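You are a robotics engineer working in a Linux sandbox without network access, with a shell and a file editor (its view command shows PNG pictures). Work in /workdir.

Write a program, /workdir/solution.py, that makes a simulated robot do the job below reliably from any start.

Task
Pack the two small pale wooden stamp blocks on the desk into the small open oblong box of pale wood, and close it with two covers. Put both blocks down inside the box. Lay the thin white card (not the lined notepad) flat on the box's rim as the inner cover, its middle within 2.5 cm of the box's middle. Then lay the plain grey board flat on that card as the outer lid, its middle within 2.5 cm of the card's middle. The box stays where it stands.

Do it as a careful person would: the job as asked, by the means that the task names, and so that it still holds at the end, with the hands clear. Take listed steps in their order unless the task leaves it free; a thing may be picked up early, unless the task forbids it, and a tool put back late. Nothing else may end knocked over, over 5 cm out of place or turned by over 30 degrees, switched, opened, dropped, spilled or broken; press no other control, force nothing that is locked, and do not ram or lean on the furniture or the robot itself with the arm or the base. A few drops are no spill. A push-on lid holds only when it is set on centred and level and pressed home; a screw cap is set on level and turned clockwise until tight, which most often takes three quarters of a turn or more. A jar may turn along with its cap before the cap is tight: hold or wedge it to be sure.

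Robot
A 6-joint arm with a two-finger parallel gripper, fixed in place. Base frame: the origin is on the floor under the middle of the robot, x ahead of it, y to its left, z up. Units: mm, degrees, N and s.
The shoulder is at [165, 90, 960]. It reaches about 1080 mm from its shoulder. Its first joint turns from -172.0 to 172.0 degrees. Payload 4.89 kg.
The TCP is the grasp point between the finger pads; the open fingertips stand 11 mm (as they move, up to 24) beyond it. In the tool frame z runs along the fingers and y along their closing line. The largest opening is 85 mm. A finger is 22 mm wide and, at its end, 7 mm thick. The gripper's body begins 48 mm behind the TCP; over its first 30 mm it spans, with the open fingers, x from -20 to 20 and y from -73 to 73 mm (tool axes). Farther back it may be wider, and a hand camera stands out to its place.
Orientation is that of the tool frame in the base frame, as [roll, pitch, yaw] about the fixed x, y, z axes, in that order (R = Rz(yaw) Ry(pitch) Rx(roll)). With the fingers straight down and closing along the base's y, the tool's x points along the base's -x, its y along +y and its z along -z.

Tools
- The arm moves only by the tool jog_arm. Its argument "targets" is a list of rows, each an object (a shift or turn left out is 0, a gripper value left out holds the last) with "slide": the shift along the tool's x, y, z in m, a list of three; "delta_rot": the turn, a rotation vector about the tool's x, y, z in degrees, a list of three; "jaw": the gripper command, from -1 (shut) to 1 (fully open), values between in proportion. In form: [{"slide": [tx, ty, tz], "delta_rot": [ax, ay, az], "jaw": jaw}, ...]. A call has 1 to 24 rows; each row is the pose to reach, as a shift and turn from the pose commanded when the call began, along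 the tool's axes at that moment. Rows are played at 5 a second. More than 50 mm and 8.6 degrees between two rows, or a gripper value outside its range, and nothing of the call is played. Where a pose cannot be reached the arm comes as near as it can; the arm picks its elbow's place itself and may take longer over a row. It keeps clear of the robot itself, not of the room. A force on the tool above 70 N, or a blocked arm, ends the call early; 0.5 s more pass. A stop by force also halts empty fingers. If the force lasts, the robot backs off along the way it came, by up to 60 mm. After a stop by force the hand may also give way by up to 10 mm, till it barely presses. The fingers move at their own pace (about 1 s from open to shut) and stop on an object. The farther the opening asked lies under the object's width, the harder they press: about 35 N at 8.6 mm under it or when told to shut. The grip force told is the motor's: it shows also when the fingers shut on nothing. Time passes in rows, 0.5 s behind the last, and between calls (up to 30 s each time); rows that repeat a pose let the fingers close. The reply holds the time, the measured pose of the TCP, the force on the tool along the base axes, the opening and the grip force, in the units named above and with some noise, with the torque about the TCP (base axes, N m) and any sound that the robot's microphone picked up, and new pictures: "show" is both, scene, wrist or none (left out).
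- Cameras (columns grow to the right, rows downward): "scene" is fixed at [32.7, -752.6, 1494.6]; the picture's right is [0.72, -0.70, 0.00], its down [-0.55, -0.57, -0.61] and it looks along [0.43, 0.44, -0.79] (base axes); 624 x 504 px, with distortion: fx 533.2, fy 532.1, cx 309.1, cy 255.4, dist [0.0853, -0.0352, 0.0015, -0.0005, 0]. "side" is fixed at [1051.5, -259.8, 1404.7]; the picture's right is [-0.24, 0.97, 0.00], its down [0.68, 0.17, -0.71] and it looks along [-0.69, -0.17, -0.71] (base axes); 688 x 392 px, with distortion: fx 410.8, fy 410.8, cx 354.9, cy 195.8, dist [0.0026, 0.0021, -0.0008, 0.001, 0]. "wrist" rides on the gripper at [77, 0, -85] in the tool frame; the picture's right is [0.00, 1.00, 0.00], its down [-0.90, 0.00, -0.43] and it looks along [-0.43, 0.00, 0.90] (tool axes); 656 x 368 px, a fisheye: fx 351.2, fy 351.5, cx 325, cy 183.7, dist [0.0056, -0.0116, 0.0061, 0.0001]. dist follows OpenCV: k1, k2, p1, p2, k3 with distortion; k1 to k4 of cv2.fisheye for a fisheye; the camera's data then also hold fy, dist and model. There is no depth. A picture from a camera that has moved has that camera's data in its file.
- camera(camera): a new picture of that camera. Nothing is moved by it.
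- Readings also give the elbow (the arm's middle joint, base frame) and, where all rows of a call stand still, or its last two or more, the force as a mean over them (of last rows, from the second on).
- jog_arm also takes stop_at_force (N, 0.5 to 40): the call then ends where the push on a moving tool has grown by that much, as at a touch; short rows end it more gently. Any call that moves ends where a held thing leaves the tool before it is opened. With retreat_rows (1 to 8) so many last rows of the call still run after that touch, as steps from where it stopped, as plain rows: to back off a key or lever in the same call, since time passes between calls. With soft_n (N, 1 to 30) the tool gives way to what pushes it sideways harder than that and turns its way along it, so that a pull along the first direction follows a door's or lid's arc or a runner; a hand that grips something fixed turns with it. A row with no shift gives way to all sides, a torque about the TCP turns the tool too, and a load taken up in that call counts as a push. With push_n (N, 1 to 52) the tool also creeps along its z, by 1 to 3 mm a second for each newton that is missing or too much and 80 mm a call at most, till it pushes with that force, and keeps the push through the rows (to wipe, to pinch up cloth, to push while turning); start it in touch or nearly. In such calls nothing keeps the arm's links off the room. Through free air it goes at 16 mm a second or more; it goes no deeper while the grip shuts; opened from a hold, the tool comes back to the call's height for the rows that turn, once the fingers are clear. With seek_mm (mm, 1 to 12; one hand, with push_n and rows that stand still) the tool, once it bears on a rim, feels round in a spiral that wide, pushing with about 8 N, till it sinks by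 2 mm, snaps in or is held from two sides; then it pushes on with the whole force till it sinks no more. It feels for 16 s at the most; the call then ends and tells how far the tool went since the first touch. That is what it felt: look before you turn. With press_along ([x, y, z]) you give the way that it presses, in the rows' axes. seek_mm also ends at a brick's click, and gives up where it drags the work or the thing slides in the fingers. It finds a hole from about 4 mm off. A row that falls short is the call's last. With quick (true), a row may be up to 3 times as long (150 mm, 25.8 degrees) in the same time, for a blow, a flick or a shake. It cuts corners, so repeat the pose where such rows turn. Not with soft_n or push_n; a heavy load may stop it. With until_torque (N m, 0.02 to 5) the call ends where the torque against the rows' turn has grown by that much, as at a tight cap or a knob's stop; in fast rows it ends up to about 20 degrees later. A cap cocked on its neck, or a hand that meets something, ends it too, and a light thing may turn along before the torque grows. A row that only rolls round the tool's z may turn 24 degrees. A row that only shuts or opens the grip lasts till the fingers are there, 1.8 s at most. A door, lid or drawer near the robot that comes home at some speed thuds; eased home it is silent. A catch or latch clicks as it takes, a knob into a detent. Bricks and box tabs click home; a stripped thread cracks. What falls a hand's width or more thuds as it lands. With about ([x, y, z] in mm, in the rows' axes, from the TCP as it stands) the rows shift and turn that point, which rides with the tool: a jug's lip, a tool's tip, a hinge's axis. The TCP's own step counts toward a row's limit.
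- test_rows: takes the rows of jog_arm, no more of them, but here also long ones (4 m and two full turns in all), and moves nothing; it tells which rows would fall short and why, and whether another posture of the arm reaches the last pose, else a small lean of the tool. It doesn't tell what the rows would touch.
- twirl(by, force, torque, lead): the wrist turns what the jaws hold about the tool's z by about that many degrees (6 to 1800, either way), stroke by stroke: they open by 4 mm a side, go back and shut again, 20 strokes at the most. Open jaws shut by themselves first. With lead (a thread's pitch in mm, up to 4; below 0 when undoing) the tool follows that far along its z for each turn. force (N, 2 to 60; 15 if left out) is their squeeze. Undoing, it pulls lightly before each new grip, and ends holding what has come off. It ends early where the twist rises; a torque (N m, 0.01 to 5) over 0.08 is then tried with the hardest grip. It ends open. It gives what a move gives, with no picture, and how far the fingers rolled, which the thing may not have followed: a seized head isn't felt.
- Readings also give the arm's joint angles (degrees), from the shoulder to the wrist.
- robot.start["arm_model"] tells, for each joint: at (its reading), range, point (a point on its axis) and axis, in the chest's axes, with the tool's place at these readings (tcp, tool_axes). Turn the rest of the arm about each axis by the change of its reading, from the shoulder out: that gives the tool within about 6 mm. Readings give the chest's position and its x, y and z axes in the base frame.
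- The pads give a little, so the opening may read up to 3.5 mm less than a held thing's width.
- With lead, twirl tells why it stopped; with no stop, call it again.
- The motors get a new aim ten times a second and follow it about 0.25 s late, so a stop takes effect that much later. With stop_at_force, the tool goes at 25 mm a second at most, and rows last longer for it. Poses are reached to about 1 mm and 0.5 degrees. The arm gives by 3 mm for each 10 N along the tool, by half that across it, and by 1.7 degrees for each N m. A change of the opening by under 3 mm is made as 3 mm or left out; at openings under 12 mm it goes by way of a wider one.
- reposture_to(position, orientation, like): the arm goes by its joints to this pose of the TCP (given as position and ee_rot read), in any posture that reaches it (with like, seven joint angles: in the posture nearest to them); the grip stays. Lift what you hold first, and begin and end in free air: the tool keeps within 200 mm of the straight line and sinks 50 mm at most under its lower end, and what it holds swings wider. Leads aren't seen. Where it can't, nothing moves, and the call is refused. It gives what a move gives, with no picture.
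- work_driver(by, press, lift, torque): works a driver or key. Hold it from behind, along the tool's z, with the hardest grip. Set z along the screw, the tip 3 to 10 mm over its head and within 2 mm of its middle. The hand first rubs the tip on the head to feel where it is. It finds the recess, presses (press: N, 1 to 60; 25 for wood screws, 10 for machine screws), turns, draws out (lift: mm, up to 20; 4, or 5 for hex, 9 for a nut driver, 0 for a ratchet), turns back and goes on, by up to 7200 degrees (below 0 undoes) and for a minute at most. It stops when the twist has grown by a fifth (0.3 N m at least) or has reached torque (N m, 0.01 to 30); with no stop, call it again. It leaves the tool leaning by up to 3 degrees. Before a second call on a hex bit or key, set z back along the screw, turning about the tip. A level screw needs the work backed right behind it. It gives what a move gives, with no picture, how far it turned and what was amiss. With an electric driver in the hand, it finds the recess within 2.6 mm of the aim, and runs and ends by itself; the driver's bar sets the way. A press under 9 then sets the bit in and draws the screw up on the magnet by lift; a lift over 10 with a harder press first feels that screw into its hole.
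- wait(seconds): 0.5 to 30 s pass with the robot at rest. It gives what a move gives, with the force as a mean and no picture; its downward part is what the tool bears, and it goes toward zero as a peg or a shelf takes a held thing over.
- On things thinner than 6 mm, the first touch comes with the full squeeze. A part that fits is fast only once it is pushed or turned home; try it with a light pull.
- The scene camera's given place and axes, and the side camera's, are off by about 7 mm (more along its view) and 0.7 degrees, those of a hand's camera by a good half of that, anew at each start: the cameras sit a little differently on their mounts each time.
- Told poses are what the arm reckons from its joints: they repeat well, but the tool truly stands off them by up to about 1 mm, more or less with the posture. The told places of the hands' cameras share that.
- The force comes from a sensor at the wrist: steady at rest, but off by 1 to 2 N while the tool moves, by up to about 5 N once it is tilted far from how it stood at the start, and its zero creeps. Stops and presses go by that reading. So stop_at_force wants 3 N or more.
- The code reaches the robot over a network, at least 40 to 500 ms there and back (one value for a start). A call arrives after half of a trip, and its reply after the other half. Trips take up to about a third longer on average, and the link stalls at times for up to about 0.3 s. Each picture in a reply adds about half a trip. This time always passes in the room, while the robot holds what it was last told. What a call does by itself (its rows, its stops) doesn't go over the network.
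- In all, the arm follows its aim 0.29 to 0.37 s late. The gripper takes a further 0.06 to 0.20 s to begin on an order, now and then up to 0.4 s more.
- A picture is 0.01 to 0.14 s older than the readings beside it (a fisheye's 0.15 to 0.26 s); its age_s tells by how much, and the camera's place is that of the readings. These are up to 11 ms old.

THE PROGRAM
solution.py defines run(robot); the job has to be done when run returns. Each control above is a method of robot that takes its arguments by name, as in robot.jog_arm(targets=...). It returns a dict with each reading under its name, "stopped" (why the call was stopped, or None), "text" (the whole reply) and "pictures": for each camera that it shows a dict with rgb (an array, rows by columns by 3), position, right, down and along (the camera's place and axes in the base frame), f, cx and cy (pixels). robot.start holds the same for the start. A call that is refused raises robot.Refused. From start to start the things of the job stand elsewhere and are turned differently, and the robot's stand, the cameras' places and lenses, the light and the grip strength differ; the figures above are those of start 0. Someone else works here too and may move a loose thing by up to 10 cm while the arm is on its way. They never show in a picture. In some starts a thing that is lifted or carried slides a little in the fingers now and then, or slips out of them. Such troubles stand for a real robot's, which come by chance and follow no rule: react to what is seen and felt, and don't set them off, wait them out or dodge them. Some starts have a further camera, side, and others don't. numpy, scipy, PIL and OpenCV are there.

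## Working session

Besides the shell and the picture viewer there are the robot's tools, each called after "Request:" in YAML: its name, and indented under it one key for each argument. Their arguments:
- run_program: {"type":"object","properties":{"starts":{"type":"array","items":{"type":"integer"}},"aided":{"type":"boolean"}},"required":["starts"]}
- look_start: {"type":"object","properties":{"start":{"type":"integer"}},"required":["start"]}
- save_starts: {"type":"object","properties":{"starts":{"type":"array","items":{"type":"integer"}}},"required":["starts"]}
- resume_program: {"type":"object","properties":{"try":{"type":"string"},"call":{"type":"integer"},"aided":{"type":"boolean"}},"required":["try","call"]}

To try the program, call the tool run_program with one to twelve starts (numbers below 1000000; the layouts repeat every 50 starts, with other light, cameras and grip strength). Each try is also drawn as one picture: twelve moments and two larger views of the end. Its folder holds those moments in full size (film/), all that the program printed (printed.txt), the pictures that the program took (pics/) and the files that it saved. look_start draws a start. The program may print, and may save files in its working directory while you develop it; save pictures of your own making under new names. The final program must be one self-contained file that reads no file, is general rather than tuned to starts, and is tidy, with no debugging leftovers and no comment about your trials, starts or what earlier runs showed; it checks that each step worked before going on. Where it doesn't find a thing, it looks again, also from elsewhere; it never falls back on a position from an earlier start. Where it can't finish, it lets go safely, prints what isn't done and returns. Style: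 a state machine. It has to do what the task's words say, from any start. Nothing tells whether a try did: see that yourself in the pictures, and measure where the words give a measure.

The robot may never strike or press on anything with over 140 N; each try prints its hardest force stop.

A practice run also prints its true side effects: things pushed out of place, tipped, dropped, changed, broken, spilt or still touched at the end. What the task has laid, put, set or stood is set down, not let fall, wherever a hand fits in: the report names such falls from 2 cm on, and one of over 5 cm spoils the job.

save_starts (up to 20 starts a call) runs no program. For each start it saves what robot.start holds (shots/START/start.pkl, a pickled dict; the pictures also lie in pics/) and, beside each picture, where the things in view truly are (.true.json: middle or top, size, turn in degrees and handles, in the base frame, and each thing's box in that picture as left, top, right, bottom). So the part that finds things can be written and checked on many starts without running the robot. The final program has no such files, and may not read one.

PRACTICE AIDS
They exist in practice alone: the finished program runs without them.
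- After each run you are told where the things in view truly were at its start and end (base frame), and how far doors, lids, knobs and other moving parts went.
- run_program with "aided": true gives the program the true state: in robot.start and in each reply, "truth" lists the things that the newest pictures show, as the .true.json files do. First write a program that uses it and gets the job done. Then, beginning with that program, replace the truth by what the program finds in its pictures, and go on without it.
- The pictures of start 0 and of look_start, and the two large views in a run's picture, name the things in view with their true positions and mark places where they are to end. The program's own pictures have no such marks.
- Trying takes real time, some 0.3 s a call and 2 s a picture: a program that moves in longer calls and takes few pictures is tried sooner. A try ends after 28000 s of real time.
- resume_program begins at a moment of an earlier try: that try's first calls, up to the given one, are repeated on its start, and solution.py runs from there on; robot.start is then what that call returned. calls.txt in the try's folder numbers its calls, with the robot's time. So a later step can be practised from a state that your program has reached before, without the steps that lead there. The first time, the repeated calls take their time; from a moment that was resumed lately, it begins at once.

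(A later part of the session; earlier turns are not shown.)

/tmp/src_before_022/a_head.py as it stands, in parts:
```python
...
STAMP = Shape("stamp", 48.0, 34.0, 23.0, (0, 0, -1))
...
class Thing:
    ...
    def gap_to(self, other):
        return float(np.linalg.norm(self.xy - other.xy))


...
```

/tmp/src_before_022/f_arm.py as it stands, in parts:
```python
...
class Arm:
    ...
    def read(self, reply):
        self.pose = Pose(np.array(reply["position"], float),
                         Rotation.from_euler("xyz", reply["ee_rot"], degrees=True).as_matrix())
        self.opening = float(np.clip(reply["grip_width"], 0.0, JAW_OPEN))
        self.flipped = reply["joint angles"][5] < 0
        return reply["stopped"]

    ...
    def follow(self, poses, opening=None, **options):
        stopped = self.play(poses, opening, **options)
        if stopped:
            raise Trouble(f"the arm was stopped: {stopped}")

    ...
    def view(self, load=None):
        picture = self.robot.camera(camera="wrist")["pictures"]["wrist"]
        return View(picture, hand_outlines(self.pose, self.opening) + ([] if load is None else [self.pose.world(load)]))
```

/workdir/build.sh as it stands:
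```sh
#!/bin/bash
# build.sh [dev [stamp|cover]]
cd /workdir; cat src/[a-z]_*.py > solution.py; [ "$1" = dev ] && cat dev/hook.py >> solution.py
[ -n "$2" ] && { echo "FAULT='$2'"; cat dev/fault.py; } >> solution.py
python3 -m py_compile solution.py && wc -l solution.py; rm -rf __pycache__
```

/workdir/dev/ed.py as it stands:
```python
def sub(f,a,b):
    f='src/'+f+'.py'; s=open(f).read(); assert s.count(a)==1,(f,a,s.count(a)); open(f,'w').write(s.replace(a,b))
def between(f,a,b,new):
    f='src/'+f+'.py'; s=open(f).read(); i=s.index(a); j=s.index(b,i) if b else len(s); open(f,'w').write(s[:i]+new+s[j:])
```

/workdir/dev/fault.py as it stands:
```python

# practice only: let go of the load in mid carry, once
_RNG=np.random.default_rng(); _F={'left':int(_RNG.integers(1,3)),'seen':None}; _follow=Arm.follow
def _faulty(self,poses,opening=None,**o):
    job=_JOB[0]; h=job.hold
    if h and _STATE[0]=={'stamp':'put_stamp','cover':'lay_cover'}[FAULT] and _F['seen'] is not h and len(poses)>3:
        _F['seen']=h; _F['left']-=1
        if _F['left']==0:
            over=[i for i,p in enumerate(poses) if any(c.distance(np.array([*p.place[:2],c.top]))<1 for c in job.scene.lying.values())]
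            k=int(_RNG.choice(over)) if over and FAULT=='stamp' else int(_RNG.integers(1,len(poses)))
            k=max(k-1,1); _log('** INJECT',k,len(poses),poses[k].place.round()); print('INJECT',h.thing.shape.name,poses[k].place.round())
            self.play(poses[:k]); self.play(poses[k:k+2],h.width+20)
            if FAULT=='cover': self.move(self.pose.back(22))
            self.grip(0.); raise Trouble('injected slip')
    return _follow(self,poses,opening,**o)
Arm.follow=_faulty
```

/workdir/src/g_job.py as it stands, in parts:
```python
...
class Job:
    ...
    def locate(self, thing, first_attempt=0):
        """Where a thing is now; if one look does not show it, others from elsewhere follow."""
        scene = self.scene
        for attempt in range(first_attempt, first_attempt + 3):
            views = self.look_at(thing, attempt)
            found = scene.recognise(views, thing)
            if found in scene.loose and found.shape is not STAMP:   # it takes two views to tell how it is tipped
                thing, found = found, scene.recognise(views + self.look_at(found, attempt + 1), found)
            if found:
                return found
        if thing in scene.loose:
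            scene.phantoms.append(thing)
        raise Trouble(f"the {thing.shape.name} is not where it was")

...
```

View /workdir/v/a.png

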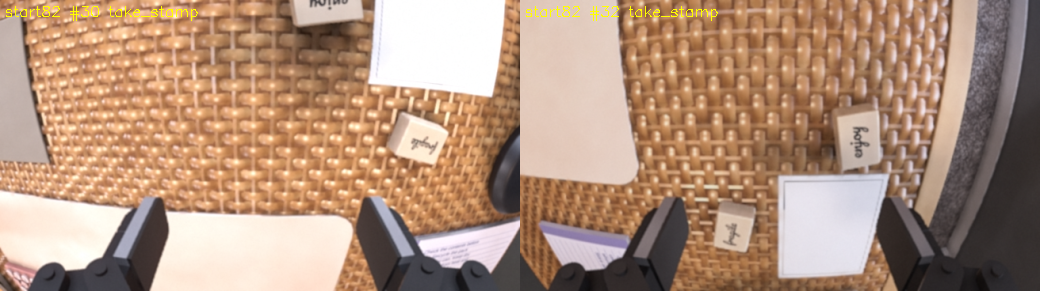

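```bash
cd /workdir && cat > /tmp/e3.py <<'EOF'
exec(open('dev/ed.py').read())
sub('g_job','''        """Where a thing is now; if one look does not show it, others from elsewhere follow."""
''','''        """Where a thing is now; if one look does not show it, others from elsewhere follow.

        A stamp that is tipped, or shows far from the picture's middle, takes a second view.
        """
''')
sub('g_job',"""            if found in scene.loose and found.shape is not STAMP:   # it takes two views to tell how it is tipped
""","""            if found in scene.loose and (found.shape is not STAMP or found.gap_to(thing) > 25):
""")
EOF
python3 /tmp/e3.py && ./build.sh dev
```

```text
1860 solution.py
```

Request:
run_program:
  starts: [100,101,102,103,104,105,107,108,109,110]
  aided: true

```text
start 100: the program ran to its end; ended at 347 s after 128 calls; force stops 0; side effects: none; picture: runs/023_start100/film.png
truly, at the start (base frame, mm): wooden stamp middle [421.0, -585.0, 746.0], turned 69.0 degrees; wooden box middle [729.0, -439.0, 760.0], turned 5.0 degrees; wooden stamp middle [602.0, -519.0, 746.0], turned -82.0 degrees; insert card middle [580.0, -427.0, 735.0], turned 0.0 degrees; cane desk top top [150.0, -695.0, 735.0], turned 0.0 degrees; cover board middle [296.0, -533.0, 737.0], turned 0.0 degrees
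truly, at the end (base frame, mm): wooden stamp middle [690.0, -441.0, 751.0], turned 93.0 degrees; wooden box middle [729.0, -439.0, 760.0], turned 5.0 degrees; wooden stamp middle [748.0, -437.0, 751.0], turned -85.0 degrees; insert card middle [729.0, -434.0, 785.0], turned 5.0 degrees; cane desk top top [150.0, -695.0, 735.0], turned 0.0 degrees; cover board middle [296.0, -533.0, 737.0], turned 0.0 degrees; desk lamp button middle [786.0, -611.0, 767.0], slid to -0.0 (shut 0.0, open 2.0); desk lamp shade middle [736.0, -594.0, 923.0], turned to -0.0 degrees (shut 0.0, open 50.0); desk lamp middle [815.0, -620.0, 885.0], turned -108.0 degrees
truly, parts that move: desk lamp shade turns from 0 (shut) to 50 (open) degrees: -0 at the start, -0 to -0 on the way, -0 at the end; desk lamp button slides from 0 (shut) to 2 (open) mm: -0 at the start, -0 to -0 on the way, -0 at the end; keyboard delete key slides from 0 (shut) to 2 (open) mm: -0 at the start, -0 to -0 on the way, -0 at the end; keyboard dash key slides from 0 (shut) to 2 (open) mm: -0 at the start, -0 to -0 on the way, -0 at the end; keyboard zero key slides from 0 (shut) to 2 (open) mm: -0 at the start, -0 to -0 on the way, -0 at the end; keyboard enter key slides from 0 (shut) to 2 (open) mm: -0 at the start, -0 to -0 on the way, -0 at the end; keyboard p key slides from 0 (shut) to 2 (open) mm: -0 at the start, -0 to -0 on the way, -0 at the end; keyboard nine key slides from 0 (shut) to 2 (open) mm: -0 at the start, -0 to -0 on the way, -0 at the end
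TAKE_COVER: the fingers did not close on the card
CHECK_COVER: there is no free way for the arm
SURVEY: there is no free way for the arm
SURVEY: there is no free way for the arm
SURVEY: there is no free way for the arm
SURVEY: there is no free way for the arm
SURVEY: there is no free way for the arm
SURVEY: there is no free way for the arm
SURVEY: there is no free way for the arm
SURVEY: there is no free way for the arm
SURVEY: there is no free way for the arm
The hand could not be parked: there is no free way for the arm
Not done: card on the box, board on the card.
MD CB TS PS CB MR CB TS PS CB SC SC TC R S CB SC SC TC LC CC R S R S R S R S R S R S R S R S R S | t 347 calls 128 pics 31 real 517

start 101: the program ran to its end; ended at 247 s after 91 calls; force stops 0; side effects: none; picture: runs/023_start101/film.png
truly, at the start (base frame, mm): wooden stamp middle [311.0, -586.0, 746.0], turned -11.0 degrees; wooden box middle [738.0, -441.0, 760.0], turned 5.0 degrees; wooden stamp middle [200.0, -543.0, 746.0], turned -1.0 degrees; insert card middle [403.0, -480.0, 735.0], turned 0.0 degrees; cover board middle [218.0, -432.0, 737.0], turned 0.0 degrees; desk lamp shade middle [636.0, -594.0, 923.0], turned to -0.0 degrees (shut 0.0, open 50.0)
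truly, at the end (base frame, mm): wooden stamp middle [758.0, -439.0, 751.0], turned -85.0 degrees; wooden box middle [738.0, -441.0, 760.0], turned 5.0 degrees; wooden stamp middle [700.0, -444.0, 751.0], turned -86.0 degrees; insert card middle [738.0, -435.0, 785.0], turned 5.0 degrees; cover board middle [218.0, -432.0, 737.0], turned 0.0 degrees; desk lamp middle [715.0, -620.0, 885.0], turned -108.0 degrees; desk lamp shade middle [636.0, -594.0, 923.0], turned to -0.0 degrees (shut 0.0, open 50.0)
truly, parts that move: desk lamp shade turns from 0 (shut) to 50 (open) degrees: -0 at the start, -0 to -0 on the way, -0 at the end; desk lamp button slides from 0 (shut) to 2 (open) mm: -0 at the start, -0 to -0 on the way, -0 at the end; keyboard delete key slides from 0 (shut) to 2 (open) mm: -0 at the start, -0 to -0 on the way, -0 at the end; keyboard zero key slides from 0 (shut) to 2 (open) mm: -0 at the start, -0 to -0 on the way, -0 at the end; keyboard nine key slides from 0 (shut) to 2 (open) mm: -0 at the start, -0 to -0 on the way, -0 at the end; keyboard dash key slides from 0 (shut) to 2 (open) mm: -0 at the start, -0 to -0 on the way, -0 at the end; keyboard eight key slides from 0 (shut) to 2 (open) mm: -0 at the start, -0 to -0 on the way, -0 at the end; keyboard p key slides from 0 (shut) to 2 (open) mm: -0 at the start, -0 to -0 on the way, -0 at the end
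CHECK_COVER: there is no free way for the arm
SURVEY: there is no free way for the arm
SURVEY: there is no free way for the arm
SURVEY: there is no free way for the arm
SURVEY: there is no free way for the arm
SURVEY: there is no free way for the arm
SURVEY: there is no free way for the arm
SURVEY: there is no free way for the arm
SURVEY: there is no free way for the arm
SURVEY: there is no free way for the arm
SURVEY: there is no free way for the arm
The hand could not be parked: there is no free way for the arm
Not done: card on the box, board on the card.
MD CB TS PS CB MR CB TS PS CB SC SC TC LC CC R S R S R S R S R S R S R S R S R S R S | t 247 calls 91 pics 21 real 394

start 102: the program ran to its end; ended at 438 s after 169 calls; force stops 0; side effects: none; picture: runs/023_start102/film.png
truly, at the start (base frame, mm): wooden stamp middle [565.0, -605.0, 746.0], turned 39.0 degrees; wooden box middle [731.0, -528.0, 760.0], turned 5.0 degrees; wooden stamp middle [481.0, -652.0, 746.0], turned 0.0 degrees; insert card middle [528.0, -510.0, 735.0], turned 0.0 degrees; cane desk top top [150.0, -745.0, 735.0], turned 0.0 degrees; cover board middle [393.0, -593.0, 737.0], turned 0.0 degrees; file folder middle [16.0, -600.0, 987.0], turned -2.0 degrees; file folder middle [2.0, -599.0, 984.0], turned -2.0 degrees; spiral notebook middle [-14.0, -603.0, 977.0], turned -3.0 degrees; sketchbook middle [-30.0, -609.0, 962.0], turned -3.0 degrees; journal middle [-46.0, -609.0, 962.0], turned -3.0 degrees; planner middle [-72.0, -607.0, 959.0], turned -3.0 degrees; book middle [-96.0, -621.0, 942.0], turned -3.0 degrees; file folder middle [-145.0, -588.0, 987.0], turned -3.0 degrees; book middle [-120.0, -620.0, 944.0], turned -3.0 degrees; ring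 binder middle [-196.0, -586.0, 977.0], turned -3.0 degrees
truly, at the end (base frame, mm): wooden stamp middle [752.0, -527.0, 751.0], turned -85.0 degrees; wooden box middle [731.0, -528.0, 760.0], turned 5.0 degrees; wooden stamp middle [693.0, -531.0, 751.0], turned -86.0 degrees; insert card middle [731.0, -525.0, 785.0], turned 5.0 degrees; cane desk top top [150.0, -745.0, 735.0], turned 0.0 degrees; cover board middle [730.0, -519.0, 788.0], turned 4.0 degrees; desk lamp shade middle [736.0, -644.0, 923.0], turned to -0.0 degrees (shut 0.0, open 50.0)
truly, parts that move: desk lamp shade turns from 0 (shut) to 50 (open) degrees: -0 at the start, -0 to -0 on the way, -0 at the end; keyboard delete key slides from 0 (shut) to 2 (open) mm: -0 at the start, -0 to -0 on the way, -0 at the end; acrylic file sorter drawer slides from 0 (shut) to 150 (open) mm: 0 at the start, 0 to 0 on the way, 0 at the end; desk lamp button slides from 0 (shut) to 2 (open) mm: -0 at the start, -0 to -0 on the way, -0 at the end; keyboard dash key slides from 0 (shut) to 2 (open) mm: -0 at the start, -0 to -0 on the way, -0 at the end; keyboard enter key slides from 0 (shut) to 2 (open) mm: -0 at the start, -0 to -0 on the way, -0 at the end; keyboard zero key slides from 0 (shut) to 2 (open) mm: -0 at the start, -0 to -0 on the way, -0 at the end; keyboard p key slides from 0 (shut) to 2 (open) mm: -0 at the start, -0 to -0 on the way, -0 at the end
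TAKE_STAMP: the arm was stopped: stopped in row 9: the held thing left the tool; the commanded pose is now the measured one
Done.
MD CB TS PS CB MR CB TS R S CB TS TS PS TS PS CB SC SC TC LC CC SC SC TC LC CC | t 438 calls 169 pics 40 real 642

start 103: the program ran to its end; ended at 349 s after 137 calls; force stops 0; side effects: none; picture: runs/023_start103/film.png
truly, at the start (base frame, mm): wooden stamp middle [680.0, -604.0, 746.0], turned 143.0 degrees; wooden box middle [733.0, -498.0, 760.0], turned 5.0 degrees; wooden stamp middle [420.0, -607.0, 746.0], turned 150.0 degrees; insert card middle [502.0, -468.0, 735.0], turned 0.0 degrees; cane desk top top [150.0, -745.0, 735.0], turned 0.0 degrees; cover board middle [255.0, -498.0, 737.0], turned 0.0 degrees
truly, at the end (base frame, mm): wooden stamp middle [753.0, -497.0, 751.0], turned 95.0 degrees; wooden box middle [733.0, -498.0, 760.0], turned 5.0 degrees; wooden stamp middle [696.0, -500.0, 751.0], turned 94.0 degrees; insert card middle [730.0, -492.0, 785.0], turned 5.0 degrees; cane desk top top [150.0, -745.0, 735.0], turned 0.0 degrees; cover board middle [729.0, -491.0, 788.0], turned 5.0 degrees; desk lamp shade middle [736.0, -644.0, 923.0], turned to -0.0 degrees (shut 0.0, open 50.0)
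truly, parts that move: desk lamp shade turns from 0 (shut) to 50 (open) degrees: -0 at the start, -0 to -0 on the way, -0 at the end; desk lamp button slides from 0 (shut) to 2 (open) mm: -0 at the start, -0 to -0 on the way, -0 at the end; keyboard delete key slides from 0 (shut) to 2 (open) mm: -0 at the start, -0 to -0 on the way, -0 at the end; keyboard dash key slides from 0 (shut) to 2 (open) mm: -0 at the start, -0 to -0 on the way, -0 at the end; keyboard zero key slides from 0 (shut) to 2 (open) mm: -0 at the start, -0 to -0 on the way, -0 at the end; keyboard enter key slides from 0 (shut) to 2 (open) mm: -0 at the start, -0 to -0 on the way, -0 at the end; keyboard p key slides from 0 (shut) to 2 (open) mm: -0 at the start, -0 to -0 on the way, -0 at the end; keyboard nine key slides from 0 (shut) to 2 (open) mm: -0 at the start, -0 to -0 on the way, -0 at the end
Done.
MD CB TS PS CB MR CB TS PS TS PS CB SC SC TC LC CC SC SC TC LC CC | t 348 calls 137 pics 29 real 507

start 104: the program ran to its end; ended at 384 s after 135 calls; force stops 0; side effects: none; picture: runs/023_start104/film.png
truly, at the start (base frame, mm): wooden stamp middle [439.0, -564.0, 746.0], turned 5.0 degrees; wooden box middle [722.0, -527.0, 760.0], turned 5.0 degrees; wooden stamp middle [512.0, -440.0, 746.0], turned -156.0 degrees; insert card middle [318.0, -565.0, 735.0], turned 0.0 degrees; cane desk top top [100.0, -745.0, 735.0], turned 0.0 degrees; cover board middle [109.0, -567.0, 737.0], turned 0.0 degrees; file folder middle [-32.0, -594.0, 987.0], turned -3.0 degrees; file folder middle [-48.0, -599.0, 984.0], turned -3.0 degrees; spiral notebook middle [-64.0, -603.0, 977.0], turned -3.0 degrees; sketchbook middle [-80.0, -609.0, 962.0], turned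 -3.0 degrees; journal middle [-96.0, -609.0, 962.0], turned -3.0 degrees; planner middle [-122.0, -607.0, 959.0], turned -3.0 degrees; book middle [-146.0, -621.0, 942.0], turned -3.0 degrees
truly, at the end (base frame, mm): wooden stamp middle [742.0, -525.0, 751.0], turned -85.0 degrees; wooden box middle [722.0, -527.0, 760.0], turned 5.0 degrees; wooden stamp middle [684.0, -530.0, 751.0], turned 94.0 degrees; insert card middle [720.0, -521.0, 785.0], turned 5.0 degrees; cane desk top top [100.0, -745.0, 735.0], turned 0.0 degrees; cover board middle [720.0, -517.0, 788.0], turned 5.0 degrees; desk lamp shade middle [686.0, -644.0, 923.0], turned to -0.0 degrees (shut 0.0, open 50.0)
truly, parts that move: desk lamp shade turns from 0 (shut) to 50 (open) degrees: -0 at the start, -0 to -0 on the way, -0 at the end; desk lamp button slides from 0 (shut) to 2 (open) mm: -0 at the start, -0 to -0 on the way, -0 at the end; keyboard delete key slides from 0 (shut) to 2 (open) mm: -0 at the start, -0 to -0 on the way, -0 at the end; keyboard dash key slides from 0 (shut) to 2 (open) mm: -0 at the start, -0 to -0 on the way, -0 at the end; keyboard zero key slides from 0 (shut) to 2 (open) mm: -0 at the start, -0 to -0 on the way, -0 at the end; keyboard enter key slides from 0 (shut) to 2 (open) mm: -0 at the start, -0 to -0 on the way, -0 at the end; keyboard p key slides from 0 (shut) to 2 (open) mm: -0 at the start, -0 to -0 on the way, -0 at the end; keyboard nine key slides from 0 (shut) to 2 (open) mm: -0 at the start, -0 to -0 on the way, -0 at the end
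Done.
MD CB TS PS CB MR CB TS PS CB SC SC TC LC CC SC SC SC TC LC CC | t 384 calls 135 pics 29 real 550

start 105: the program ran to its end; ended at 391 s after 151 calls; force stops 0; side effects: none; picture: runs/023_start105/film.png
truly, at the start (base frame, mm): wooden stamp middle [404.0, -596.0, 746.0], turned -105.0 degrees; wooden box middle [695.0, -537.0, 760.0], turned 5.0 degrees; wooden stamp middle [273.0, -670.0, 746.0], turned -52.0 degrees; insert card middle [450.0, -516.0, 735.0], turned 0.0 degrees; cane desk top top [50.0, -795.0, 735.0], turned 0.0 degrees; cover board middle [130.0, -595.0, 737.0], turned 0.0 degrees; desk lamp shade middle [636.0, -694.0, 923.0], turned to -0.0 degrees (shut 0.0, open 50.0)
truly, at the end (base frame, mm): wooden stamp middle [673.0, -539.0, 751.0], turned -85.0 degrees; wooden box middle [696.0, -537.0, 760.0], turned 5.0 degrees; wooden stamp middle [733.0, -533.0, 751.0], turned -87.0 degrees; insert card middle [695.0, -531.0, 785.0], turned 5.0 degrees; cane desk top top [50.0, -795.0, 735.0], turned 0.0 degrees; cover board middle [696.0, -526.0, 788.0], turned 5.0 degrees; desk lamp shade middle [636.0, -694.0, 923.0], turned to -0.0 degrees (shut 0.0, open 50.0)
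truly, parts that move: desk lamp shade turns from 0 (shut) to 50 (open) degrees: -0 at the start, -0 to -0 on the way, -0 at the end; desk lamp button slides from 0 (shut) to 2 (open) mm: -0 at the start, -0 to -0 on the way, -0 at the end; keyboard delete key slides from 0 (shut) to 2 (open) mm: -0 at the start, -0 to -0 on the way, -0 at the end; keyboard zero key slides from 0 (shut) to 2 (open) mm: -0 at the start, -0 to -0 on the way, -0 at the end; keyboard dash key slides from 0 (shut) to 2 (open) mm: -0 at the start, -0 to -0 on the way, -0 at the end; keyboard nine key slides from 0 (shut) to 2 (open) mm: -0 at the start, -0 to -0 on the way, -0 at the end; keyboard p key slides from 0 (shut) to 2 (open) mm: -0 at the start, -0 to -0 on the way, -0 at the end; keyboard enter key slides from 0 (shut) to 2 (open) mm: -0 at the start, -0 to -0 on the way, -0 at the end
MAKE_ROOM: the fingers met something on their way into the box
Done.
MD CB TS PS CB MR R S CB MR CB TS PS CB SC SC TC LC CC SC SC SC TC LC CC | t 390 calls 151 pics 35 real 594

start 107: the program ran to its end; ended at 369 s after 140 calls; force stops 0; side effects: none; picture: runs/023_start107/film.png
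truly, at the start (base frame, mm): wooden stamp middle [357.0, -665.0, 746.0], turned 106.0 degrees; wooden box middle [667.0, -577.0, 760.0], turned 5.0 degrees; wooden stamp middle [478.0, -675.0, 746.0], turned 129.0 degrees; insert card middle [468.0, -558.0, 735.0], turned 0.0 degrees; cane desk top top [100.0, -795.0, 735.0], turned 0.0 degrees; cover board middle [172.0, -558.0, 737.0], turned 0.0 degrees; sliding window middle [612.0, 435.0, 1179.0], slid to 0.0 (shut 0.0, open 500.0)
truly, at the end (base frame, mm): wooden stamp middle [705.0, -574.0, 751.0], turned 96.0 degrees; wooden box middle [667.0, -577.0, 760.0], turned 5.0 degrees; wooden stamp middle [646.0, -577.0, 751.0], turned 95.0 degrees; insert card middle [656.0, -576.0, 785.0], turned -8.0 degrees; cane desk top top [100.0, -795.0, 735.0], turned 0.0 degrees; cover board middle [657.0, -572.0, 788.0], turned -4.0 degrees; desk lamp shade middle [686.0, -694.0, 923.0], turned to -0.0 degrees (shut 0.0, open 50.0)
truly, parts that move: sliding window slides from 0 (shut) to 500 (open) mm: 0 at the start, 0 to 0 on the way, 0 at the end; desk lamp shade turns from 0 (shut) to 50 (open) degrees: -0 at the start, -0 to -0 on the way, -0 at the end; keyboard delete key slides from 0 (shut) to 2 (open) mm: -0 at the start, -0 to -0 on the way, -0 at the end; keyboard zero key slides from 0 (shut) to 2 (open) mm: -0 at the start, -0 to -0 on the way, -0 at the end; keyboard dash key slides from 0 (shut) to 2 (open) mm: -0 at the start, -0 to -0 on the way, -0 at the end; keyboard nine key slides from 0 (shut) to 2 (open) mm: -0 at the start, -0 to -0 on the way, -0 at the end; desk lamp button slides from 0 (shut) to 2 (open) mm: -0 at the start, -0 to -0 on the way, -0 at the end; keyboard p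 key slides from 0 (shut) to 2 (open) mm: -0 at the start, -0 to -0 on the way, -0 at the end
Done.
MD CB TS PS CB MR CB TS PS CB SC SC SC TC LC CC SC SC SC TC LC CC | t 369 calls 140 pics 31 real 522

start 108: the program ran to its end; ended at 476 s after 168 calls; force stops 0; side effects: none; picture: runs/023_start108/film.png
truly, at the start (base frame, mm): wooden stamp middle [569.0, -535.0, 746.0], turned 84.0 degrees; wooden box middle [670.0, -529.0, 760.0], turned 5.0 degrees; wooden stamp middle [423.0, -616.0, 746.0], turned 141.0 degrees; insert card middle [482.0, -455.0, 735.0], turned 0.0 degrees; cane desk top top [50.0, -745.0, 735.0], turned 0.0 degrees; cover board middle [229.0, -499.0, 737.0], turned 0.0 degrees
truly, at the end (base frame, mm): wooden stamp middle [691.0, -528.0, 751.0], turned 96.0 degrees; wooden box middle [670.0, -529.0, 760.0], turned 5.0 degrees; wooden stamp middle [632.0, -532.0, 751.0], turned 94.0 degrees; insert card middle [669.0, -523.0, 785.0], turned 5.0 degrees; cane desk top top [50.0, -745.0, 735.0], turned 0.0 degrees; cover board middle [674.0, -519.0, 788.0], turned 8.0 degrees; desk lamp shade middle [636.0, -644.0, 923.0], turned to -0.0 degrees (shut 0.0, open 50.0)
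truly, parts that move: desk lamp shade turns from 0 (shut) to 50 (open) degrees: -0 at the start, -0 to -0 on the way, -0 at the end; desk lamp button slides from 0 (shut) to 2 (open) mm: -0 at the start, -0 to -0 on the way, -0 at the end; keyboard delete key slides from 0 (shut) to 2 (open) mm: -0 at the start, -0 to -0 on the way, -0 at the end; keyboard dash key slides from 0 (shut) to 2 (open) mm: -0 at the start, -0 to -0 on the way, -0 at the end; keyboard zero key slides from 0 (shut) to 2 (open) mm: -0 at the start, -0 to -0 on the way, -0 at the end; keyboard nine key slides from 0 (shut) to 2 (open) mm: -0 at the start, -0 to -0 on the way, -0 at the end; keyboard p key slides from 0 (shut) to 2 (open) mm: -0 at the start, -0 to -0 on the way, -0 at the end; keyboard enter key slides from 0 (shut) to 2 (open) mm: -0 at the start, -0 to -0 on the way, -0 at the end
PUT_STAMP: the stamp met something on its way down
Done.
MD CB TS PS CB MR CB TS PS R S CB TS PS TS PS CB SC SC TC LC CC SC SC TC LC CC | t 476 calls 168 pics 37 real 686

start 109: the program ran to its end; ended at 460 s after 161 calls; force stops 0; side effects: none; picture: runs/023_start109/film.png
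truly, at the start (base frame, mm): wooden stamp middle [326.0, -631.0, 746.0], turned 175.0 degrees; wooden box middle [558.0, -606.0, 760.0], turned 5.0 degrees; wooden stamp middle [312.0, -476.0, 746.0], turned -110.0 degrees; insert card middle [517.0, -464.0, 735.0], turned 0.0 degrees; cane desk top top [100.0, -745.0, 735.0], turned 0.0 degrees; cover board middle [141.0, -524.0, 737.0], turned 0.0 degrees; file folder middle [-32.0, -594.0, 987.0], turned -3.0 degrees; file folder middle [-48.0, -599.0, 984.0], turned -3.0 degrees; spiral notebook middle [-64.0, -603.0, 977.0], turned -3.0 degrees; sketchbook middle [-80.0, -609.0, 962.0], turned -3.0 degrees; journal middle [-96.0, -609.0, 962.0], turned -3.0 degrees; planner middle [-122.0, -607.0, 959.0], turned -3.0 degrees; book middle [-170.0, -620.0, 944.0], turned -3.0 degrees; file folder middle [-195.0, -588.0, 987.0], turned -3.0 degrees; acrylic file sorter middle [-165.0, -585.0, 862.0], turned -3.0 degrees; pen box middle [-88.0, -778.0, 835.0], turned -52.0 degrees
truly, at the end (base frame, mm): wooden stamp middle [541.0, -609.0, 751.0], turned -84.0 degrees; wooden box middle [558.0, -606.0, 760.0], turned 5.0 degrees; wooden stamp middle [597.0, -601.0, 751.0], turned 96.0 degrees; insert card middle [559.0, -600.0, 785.0], turned 5.0 degrees; cane desk top top [100.0, -745.0, 735.0], turned 0.0 degrees; cover board middle [559.0, -596.0, 788.0], turned 5.0 degrees; desk lamp shade middle [686.0, -644.0, 923.0], turned to -0.0 degrees (shut 0.0, open 50.0)
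truly, parts that move: desk lamp shade turns from 0 (shut) to 50 (open) degrees: -0 at the start, -0 to -0 on the way, -0 at the end; desk lamp button slides from 0 (shut) to 2 (open) mm: -0 at the start, -0 to -0 on the way, -0 at the end; keyboard delete key slides from 0 (shut) to 2 (open) mm: -0 at the start, -0 to -0 on the way, -0 at the end; keyboard dash key slides from 0 (shut) to 2 (open) mm: -0 at the start, -0 to -0 on the way, -0 at the end; keyboard zero key slides from 0 (shut) to 2 (open) mm: -0 at the start, -0 to -0 on the way, -0 at the end; keyboard nine key slides from 0 (shut) to 2 (open) mm: -0 at the start, -0 to -0 on the way, -0 at the end; keyboard p key slides from 0 (shut) to 2 (open) mm: -0 at the start, -0 to -0 on the way, -0 at the end; keyboard enter key slides from 0 (shut) to 2 (open) mm: -0 at the start, -0 to -0 on the way, -0 at the end
TAKE_STAMP: the fingers did not close on the stamp
Done.
MD CB TS PS CB MR CB TS R S CB TS PS CB SC SC TC LC CC SC SC SC TC LC CC | t 460 calls 161 pics 37 real 659

start 110: the program ran to its end; ended at 410 s after 158 calls; force stops 0; side effects: none; picture: runs/023_start110/film.png
truly, at the start (base frame, mm): wooden stamp middle [473.0, -629.0, 746.0], turned -71.0 degrees; wooden box middle [653.0, -539.0, 760.0], turned 5.0 degrees; wooden stamp middle [211.0, -654.0, 746.0], turned -165.0 degrees; insert card middle [442.0, -513.0, 735.0], turned 0.0 degrees; cane desk top top [50.0, -795.0, 735.0], turned 0.0 degrees; cover board middle [82.0, -534.0, 737.0], turned 0.0 degrees
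truly, at the end (base frame, mm): wooden stamp middle [674.0, -537.0, 751.0], turned -84.0 degrees; wooden box middle [653.0, -539.0, 760.0], turned 5.0 degrees; wooden stamp middle [615.0, -541.0, 751.0], turned -86.0 degrees; insert card middle [652.0, -535.0, 785.0], turned 5.0 degrees; cane desk top top [50.0, -795.0, 735.0], turned 0.0 degrees; cover board middle [651.0, -530.0, 788.0], turned 5.0 degrees; desk lamp shade middle [636.0, -694.0, 923.0], turned to -0.0 degrees (shut 0.0, open 50.0)
truly, parts that move: desk lamp shade turns from 0 (shut) to 50 (open) degrees: -0 at the start, -0 to -0 on the way, -0 at the end; desk lamp button slides from 0 (shut) to 2 (open) mm: -0 at the start, -0 to -0 on the way, -0 at the end; keyboard delete key slides from 0 (shut) to 2 (open) mm: -0 at the start, -0 to -0 on the way, -0 at the end; keyboard zero key slides from 0 (shut) to 2 (open) mm: -0 at the start, -0 to -0 on the way, -0 at the end; keyboard dash key slides from 0 (shut) to 2 (open) mm: -0 at the start, -0 to -0 on the way, -0 at the end; keyboard nine key slides from 0 (shut) to 2 (open) mm: -0 at the start, -0 to -0 on the way, -0 at the end; keyboard eight key slides from 0 (shut) to 2 (open) mm: -0 at the start, -0 to -0 on the way, -0 at the end; keyboard p key slides from 0 (shut) to 2 (open) mm: -0 at the start, -0 to -0 on the way, -0 at the end
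TAKE_STAMP: the fingers did not close on the stamp
Done.
MD CB TS R S CB TS PS CB MR CB TS PS CB SC SC TC LC CC SC SC SC TC LC CC | t 410 calls 158 pics 37 real 612
```

```bash
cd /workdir
for s in 100 101; do echo "=== $s"; grep -n 'desk Desk' runs/023_start$s/log.txt | cut -c1-260; sed -n '/== take_cover/,/== survey/p' runs/023_start$s/log.txt | grep -v '      |' | cut -c1-200 | head -64; done
```

```text
=== 100
17:  desk Desk(z=735.0, edge_y=np.float64(-359.6293202407796), yaw=np.float64(-0.07398601405725827), sorter_x=42.0, shade=array([ 737.70558379, -593.08210975]), foot=array([ 811.20558379, -615.58210975])) [ 2.3 -2.2  3.   0.2 -0.2 -0.1]
== take_cover call 79 t 211.8
   #80 jog n2  t214 p[473.6, -394.6, 932.2] F[0.6, -0.1, -0.2] w30.5 q[-57, 15, 104, 119, 90, -12] 
   #81 jog n10  t217 p[520.4, -230.6, 999.7] F[0.3, 0.0, -0.2] w30.5 q[-41, 4, 107, 111, 89, 48] 
   #82 rep n0  t222 p[520.2, -230.3, 999.6] F[-0.1, 0.4, -1.0] w30.5 q[-23, 8, 127, 45, -131, -89] 
   #83 jog n15  t226 p[466.0, -304.9, 914.5] F[-0.1, -0.6, -0.2] w30.5 q[-43, 25, 92, -44, -107, -46] 
   #84 camera
  recognise card card@(477,-388,734,y-0) s0.87 e(0.3 1.2 -0.4)
   #85 jog n15  t230 p[465.2, -291.4, 736.1] F[0.6, -0.1, -1.1] w30.5 q[-28, 51, 125, 86, -145, -90] 
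** MOVED insert card ([491.0, -478.0, 735.0], 0.0, 0) from ([477.0, -389.0, 735.0], 0.0, 0) take_cover # 85
   #86 jog n10 {'stop_at_force': 5.0} t233 p[469.7, -325.5, 735.9] F[0.4, -0.1, -1.3] w30.5 q[-32, 51, 123, 84, -140, -90] 
   #87 jog n2  t235 p[469.7, -325.5, 736.0] F[0.6, -0.1, -1.5] w0.0 q[-32, 51, 123, 84, -140, -89] 
   #88 jog n2  t237 p[469.7, -325.5, 736.0] F[0.6, -0.1, -1.2] w30.0 q[-32, 51, 123, 84, -140, -89] 
!! Trouble('the fingers did not close on the card')
== recover call 88 t 236.7
   #89 jog n8 {'stop_at_force': 15.0} t239 p[466.6, -291.5, 735.3] F[0.3, -0.1, -1.4] w30.0 q[-28, 51, 124, 85, -145, -90] 
== survey call 89 t 239.1
== take_cover call 115 t 309.7
   #116 jog n2  t312 p[457.7, -395.6, 933.4] F[0.7, 0.3, 0.0] w29.5 q[-58, 14, 105, 120, 89, -14] 
   #117 jog n10  t315 p[520.2, -230.9, 999.3] F[0.2, -0.4, 0.2] w29.5 q[-41, 4, 106, 111, 90, 48] 
   #118 rep n0  t320 p[519.8, -230.6, 999.6] F[0.3, 0.5, -1.5] w29.5 q[-23, 7, 127, 45, -131, -89] 
   #119 jog n15  t324 p[442.5, -306.6, 914.7] F[-0.4, -0.8, -1.1] w29.5 q[-46, 22, 96, -42, -107, -48] 
   #120 camera
  recognise card card@(454,-390,734,y-0) s0.88 e(-0.4 1.1 -0.3)
   #121 jog n15  t328 p[454.5, -293.1, 735.9] F[0.6, -0.7, -0.7] w29.5 q[-27, 51, 122, 83, -153, -90] 
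   #122 jog n10 {'stop_at_force': 5.0} t331 p[454.2, -328.0, 735.7] F[0.0, -0.3, -1.5] w29.5 q[-31, 51, 121, 82, -149, -89] 
   #123 jog n2  t333 p[454.1, -327.9, 735.7] F[0.2, -0.6, -1.4] w0.7 q[-31, 51, 121, 82, -149, -89] 
      truth insert card ([454.0, -391.0, 736.0], 0.0, 0)
   #124 jog n10  t336 p[453.6, -328.0, 819.4] F[0.7, -1.0, -1.7] w0.7 q[-31, 38, 124, 72, -149, -89] 
== lay_cover call 124 t 335.7
   plan_lay (array([ 722.5, -370.8,  786.5]), array([ 0.09, -1.  ,  0.  ]), np.float64(15.0))
   #125 jog n14  t339 p[722.4, -369.0, 816.2] F[0.8, -0.6, -1.8] w0.7 q[-23, 57, 77, 44, -151, -90] 
   #126 jog n13 {'stop_at_force': 5.0} t343 p[723.0, -371.2, 786.3] F[0.8, -0.5, -1.2] w0.7 q[-23, 60, 75, 46, -151, -90] 
   #127 jog n2  t344 p[723.0, -371.2, 786.3] F[0.6, -0.2, -1.3] w14.9 q[-23, 60, 75, 46, -151, -90] 
   #128 jog n9  t347 p[719.4, -331.5, 786.9] F[0.3, -0.6, -1.2] w14.9 q[-20, 59, 78, 47, -155, -90] 
== check_cover call 128 t 346.8
!! Trouble('there is no free way for the arm')
== recover call 128 t 346.8
== survey call 128 t 346.8
=== 101
17:  desk Desk(z=735.0, edge_y=np.float64(-361.75998817166874), yaw=np.float64(0.04541228503670336), sorter_x=-56.0, shade=array([ 640.68071139, -593.75107117]), foot=array([ 712.68071139, -617.75107117])) [-1.6 -0.2 -0.6  0.1  0.7  0. ]
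== take_cover call 78 t 208.2
   #79 jog n2  t211 p[413.8, -395.2, 933.3] F[0.3, 0.1, -0.2] w30.8 q[-62, 10, 110, 121, 90, -17] 
   #80 jog n10  t214 p[519.7, -231.3, 999.1] F[0.3, 0.9, 0.2] w30.8 q[-41, 4, 106, 110, 90, 48] 
   #81 rep n0  t219 p[519.9, -231.1, 1000.3] F[0.2, 0.2, -0.6] w30.8 q[-23, 7, 127, 45, -131, -89] 
   #82 jog n16  t223 p[432.6, -349.9, 912.8] F[0.9, 0.7, 0.6] w30.8 q[-57, 27, 87, -54, -92, -77] 
   #83 camera
  recognise card card@(404,-393,735,y0) s0.90 e(0.9 -0.5 0.2)
   #84 jog n17  t228 p[403.5, -296.2, 736.1] F[0.4, -0.2, -1.1] w30.8 q[-31, 50, 130, 90, -148, -89] 
   #85 jog n10 {'stop_at_force': 5.0} t231 p[404.0, -331.3, 735.9] F[1.7, 0.3, -0.4] w30.8 q[-36, 50, 129, 89, -143, -89] 
   #86 jog n2  t233 p[404.0, -331.2, 735.9] F[1.3, 0.3, -0.3] w0.8 q[-36, 50, 129, 89, -143, -89] 
      truth insert card ([403.0, -393.0, 736.0], 0.0, 0)
   #87 jog n10  t236 p[403.9, -331.6, 820.6] F[0.3, 0.2, -2.5] w0.8 q[-36, 36, 132, 78, -143, -90] 
== lay_cover call 87 t 235.5
   plan_lay (array([ 732.8, -373.2,  786.8]), array([ 0.09, -1.  ,  0.  ]), np.float64(15.0))
   #88 jog n17  t240 p[732.4, -372.1, 816.1] F[0.4, -0.3, -1.1] w0.8 q[-23, 58, 74, 43, -151, -90] 
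   #89 jog n13 {'stop_at_force': 5.0} t243 p[733.1, -373.6, 787.1] F[0.7, 0.8, -0.5] w0.8 q[-23, 61, 73, 45, -151, -89] 
   #90 jog n2  t244 p[733.2, -373.5, 787.1] F[1.2, 0.3, -0.7] w14.8 q[-23, 61, 73, 44, -152, -89] 
   #91 jog n10  t247 p[729.3, -333.4, 787.3] F[0.4, -0.1, -0.9] w14.8 q[-19, 60, 75, 46, -155, -89] 
== check_cover call 91 t 247.3
!! Trouble('there is no free way for the arm')
== recover call 91 t 247.3
== survey call 91 t 247.3
```

```bash
cd /workdir && for s in 102 105 108 109 110; do echo "=== $s"; grep -B9 '^!!' runs/023_start$s/log.txt | grep -v '      |' | cut -c1-210; done
```

```text
=== 102
   #53 camera
  confirm stamp True
   #54 jog n2  t139 p[548.6, -617.2, 815.7] F[-0.3, -0.6, -0.4] w50.3 q[-67, 50, 65, 110, 70, -106] 
   #55 jog n14 {'stop_at_force': 4.0} t143 p[562.3, -607.2, 768.3] F[-0.5, -0.6, -0.8] w50.3 q[-66, 54, 67, 116, 70, -105] 
   #56 jog n2  t145 p[562.3, -607.2, 768.4] F[-0.3, -0.6, -0.5] w33.9 q[-66, 54, 67, 116, 70, -105] 
      truth wooden stamp ([565.0, -605.0, 747.0], 38.0, 0)
   #57 jog n9  t147 p[544.9, -620.8, 827.9] F[-0.3, -0.9, -0.9] w0.0 q[-67, 50, 64, 108, 70, -107] stopped in row 9: the held thing left the tool; the commande
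** SLID wooden stamp take_stamp # 57 [ 9.4 44.  53.8] ([528.0, -577.0, 752.0], -2.0, 90)
      truth insert card ([528.0, -509.0, 735.0], 0.0, 0)
!! Trouble('the arm was stopped: stopped in row 9: the held thing left the tool; the commanded pose is now the measured one')
=== 105
   #39 jog n9  t111 p[711.9, -553.5, 934.4] F[-0.1, -0.1, -0.4] w84.9 q[-49, 56, 36, 92, 90, -4] 
   #40 camera
  recognise box box@(695,-537,735,y5) s1.00 e(-0.3 0.2 0.4)
  packed stamp@(689,-539,740,y95) s1.00 e(-0.1 -1.9 0.4)
== make_room call 40 t 111.4
   #41 jog n2  t115 p[711.8, -553.6, 934.3] F[0.2, -0.2, -0.5] w0.0 q[-49, 56, 36, 92, 90, -4] 
   #42 jog n9  t117 p[726.9, -533.9, 837.4] F[0.8, -0.6, 0.1] w0.0 q[-47, 59, 45, 104, 89, 36] 
      truth wooden stamp ([725.0, -533.0, 751.0], -92.0, 0)
   #43 jog n18 {'stop_at_force': 4.0} t121 p[726.7, -534.1, 787.5] F[0.2, 0.2, 1.2] w0.0 q[-47, 61, 47, 109, 89, 36] stopped in row 15: the force on the tool changed by as much 
!! Trouble('the fingers met something on their way into the box')
=== 108
   #54 jog n2  t157 p[554.6, -533.8, 815.1] F[0.5, -0.1, 0.7] w64.0 q[-61, 39, 90, 137, 78, -54] 
   #55 jog n14 {'stop_at_force': 4.0} t161 p[566.1, -534.3, 766.0] F[0.3, -0.1, 0.8] w64.0 q[-61, 44, 89, 142, 78, -54] 
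   #56 jog n2  t163 p[566.1, -534.3, 766.4] F[0.6, 0.0, 0.7] w48.1 q[-60, 44, 89, 142, 78, -53] 
      truth wooden stamp ([569.0, -534.0, 747.0], 84.0, 0)
   #57 jog n9  t166 p[550.6, -532.9, 829.1] F[0.3, -0.3, 0.2] w47.7 q[-62, 38, 90, 136, 78, -54] 
** SLID wooden stamp take_stamp # 57 [-3.7  0.3 18.5] ([561.0, -534.0, 792.0], 85.0, 19)
== put_stamp call 57 t 166.1
   #58 jog n8  t169 p[437.6, -582.8, 831.9] F[0.5, 0.1, 0.2] w47.7 q[-73, 35, 92, 131, 76, -77] 
   #59 jog n24 {'stop_at_force': 3.0} t174 p[437.1, -582.3, 788.2] F[0.2, 0.4, 0.6] w47.7 q[-73, 39, 94, 136, 76, -77] stopped in row 20: the force on the tool changed by as much 
!! Trouble('the stamp met something on its way down')
=== 109
   #56 jog n15  t166 p[345.2, -632.4, 831.6] F[-2.0, 0.7, 0.6] w50.0 q[-72, 40, 80, 116, 103, -67] 
   #57 camera
  confirm stamp True
   #58 jog n2  t168 p[341.0, -630.8, 816.5] F[-1.3, 0.5, 0.0] w50.0 q[-72, 41, 82, 118, 103, -67] 
** MOVED wooden stamp ([384.0, -610.0, 746.0], 174.0, 0) from ([326.0, -631.0, 746.0], 175.0, 0) take_stamp # 58
   #59 jog n14 {'stop_at_force': 4.0} t172 p[329.4, -630.9, 768.1] F[-1.0, -0.1, 0.1] w50.0 q[-73, 44, 84, 124, 103, -68] 
      truth wooden stamp ([387.0, -608.0, 746.0], 174.0, 0)
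   #60 jog n2  t174 p[329.5, -630.8, 768.0] F[-1.7, -0.1, -0.2] w0.0 q[-73, 45, 84, 124, 103, -68] 
   #61 jog n2  t176 p[329.4, -630.8, 768.0] F[-1.8, -0.1, -0.2] w49.6 q[-73, 45, 84, 124, 103, -68] 
!! Trouble('the fingers did not close on the stamp')
=== 110
   #26 jog n2  t79 p[212.0, -685.4, 866.9] F[0.6, -0.5, 0.2] w50.4 q[-88, 35, 84, 119, 90, 1] 
   #27 jog n14  t82 p[211.3, -652.1, 831.8] F[0.4, 0.0, 0.4] w50.4 q[-88, 34, 92, 127, 89, 76] 
   #28 camera
  confirm stamp True
   #29 jog n2  t84 p[211.7, -651.9, 815.5] F[0.3, -0.2, 0.2] w50.4 q[-88, 36, 92, 128, 89, 76] 
   #30 jog n14 {'stop_at_force': 4.0} t87 p[212.4, -652.5, 765.6] F[0.2, 0.0, 0.5] w50.4 q[-88, 40, 93, 134, 89, 76] 
** MOVED wooden stamp ([149.0, -677.0, 746.0], -166.0, 0) from ([211.0, -654.0, 746.0], -165.0, 0) take_stamp # 30
   #31 jog n2  t89 p[212.4, -652.5, 765.6] F[0.0, 0.2, 0.1] w0.0 q[-88, 40, 93, 134, 89, 76] 
   #32 jog n2  t91 p[212.4, -652.5, 765.7] F[-0.1, 0.3, 0.4] w50.0 q[-88, 40, 93, 134, 89, 76] 
!! Trouble('the fingers did not close on the stamp')
```

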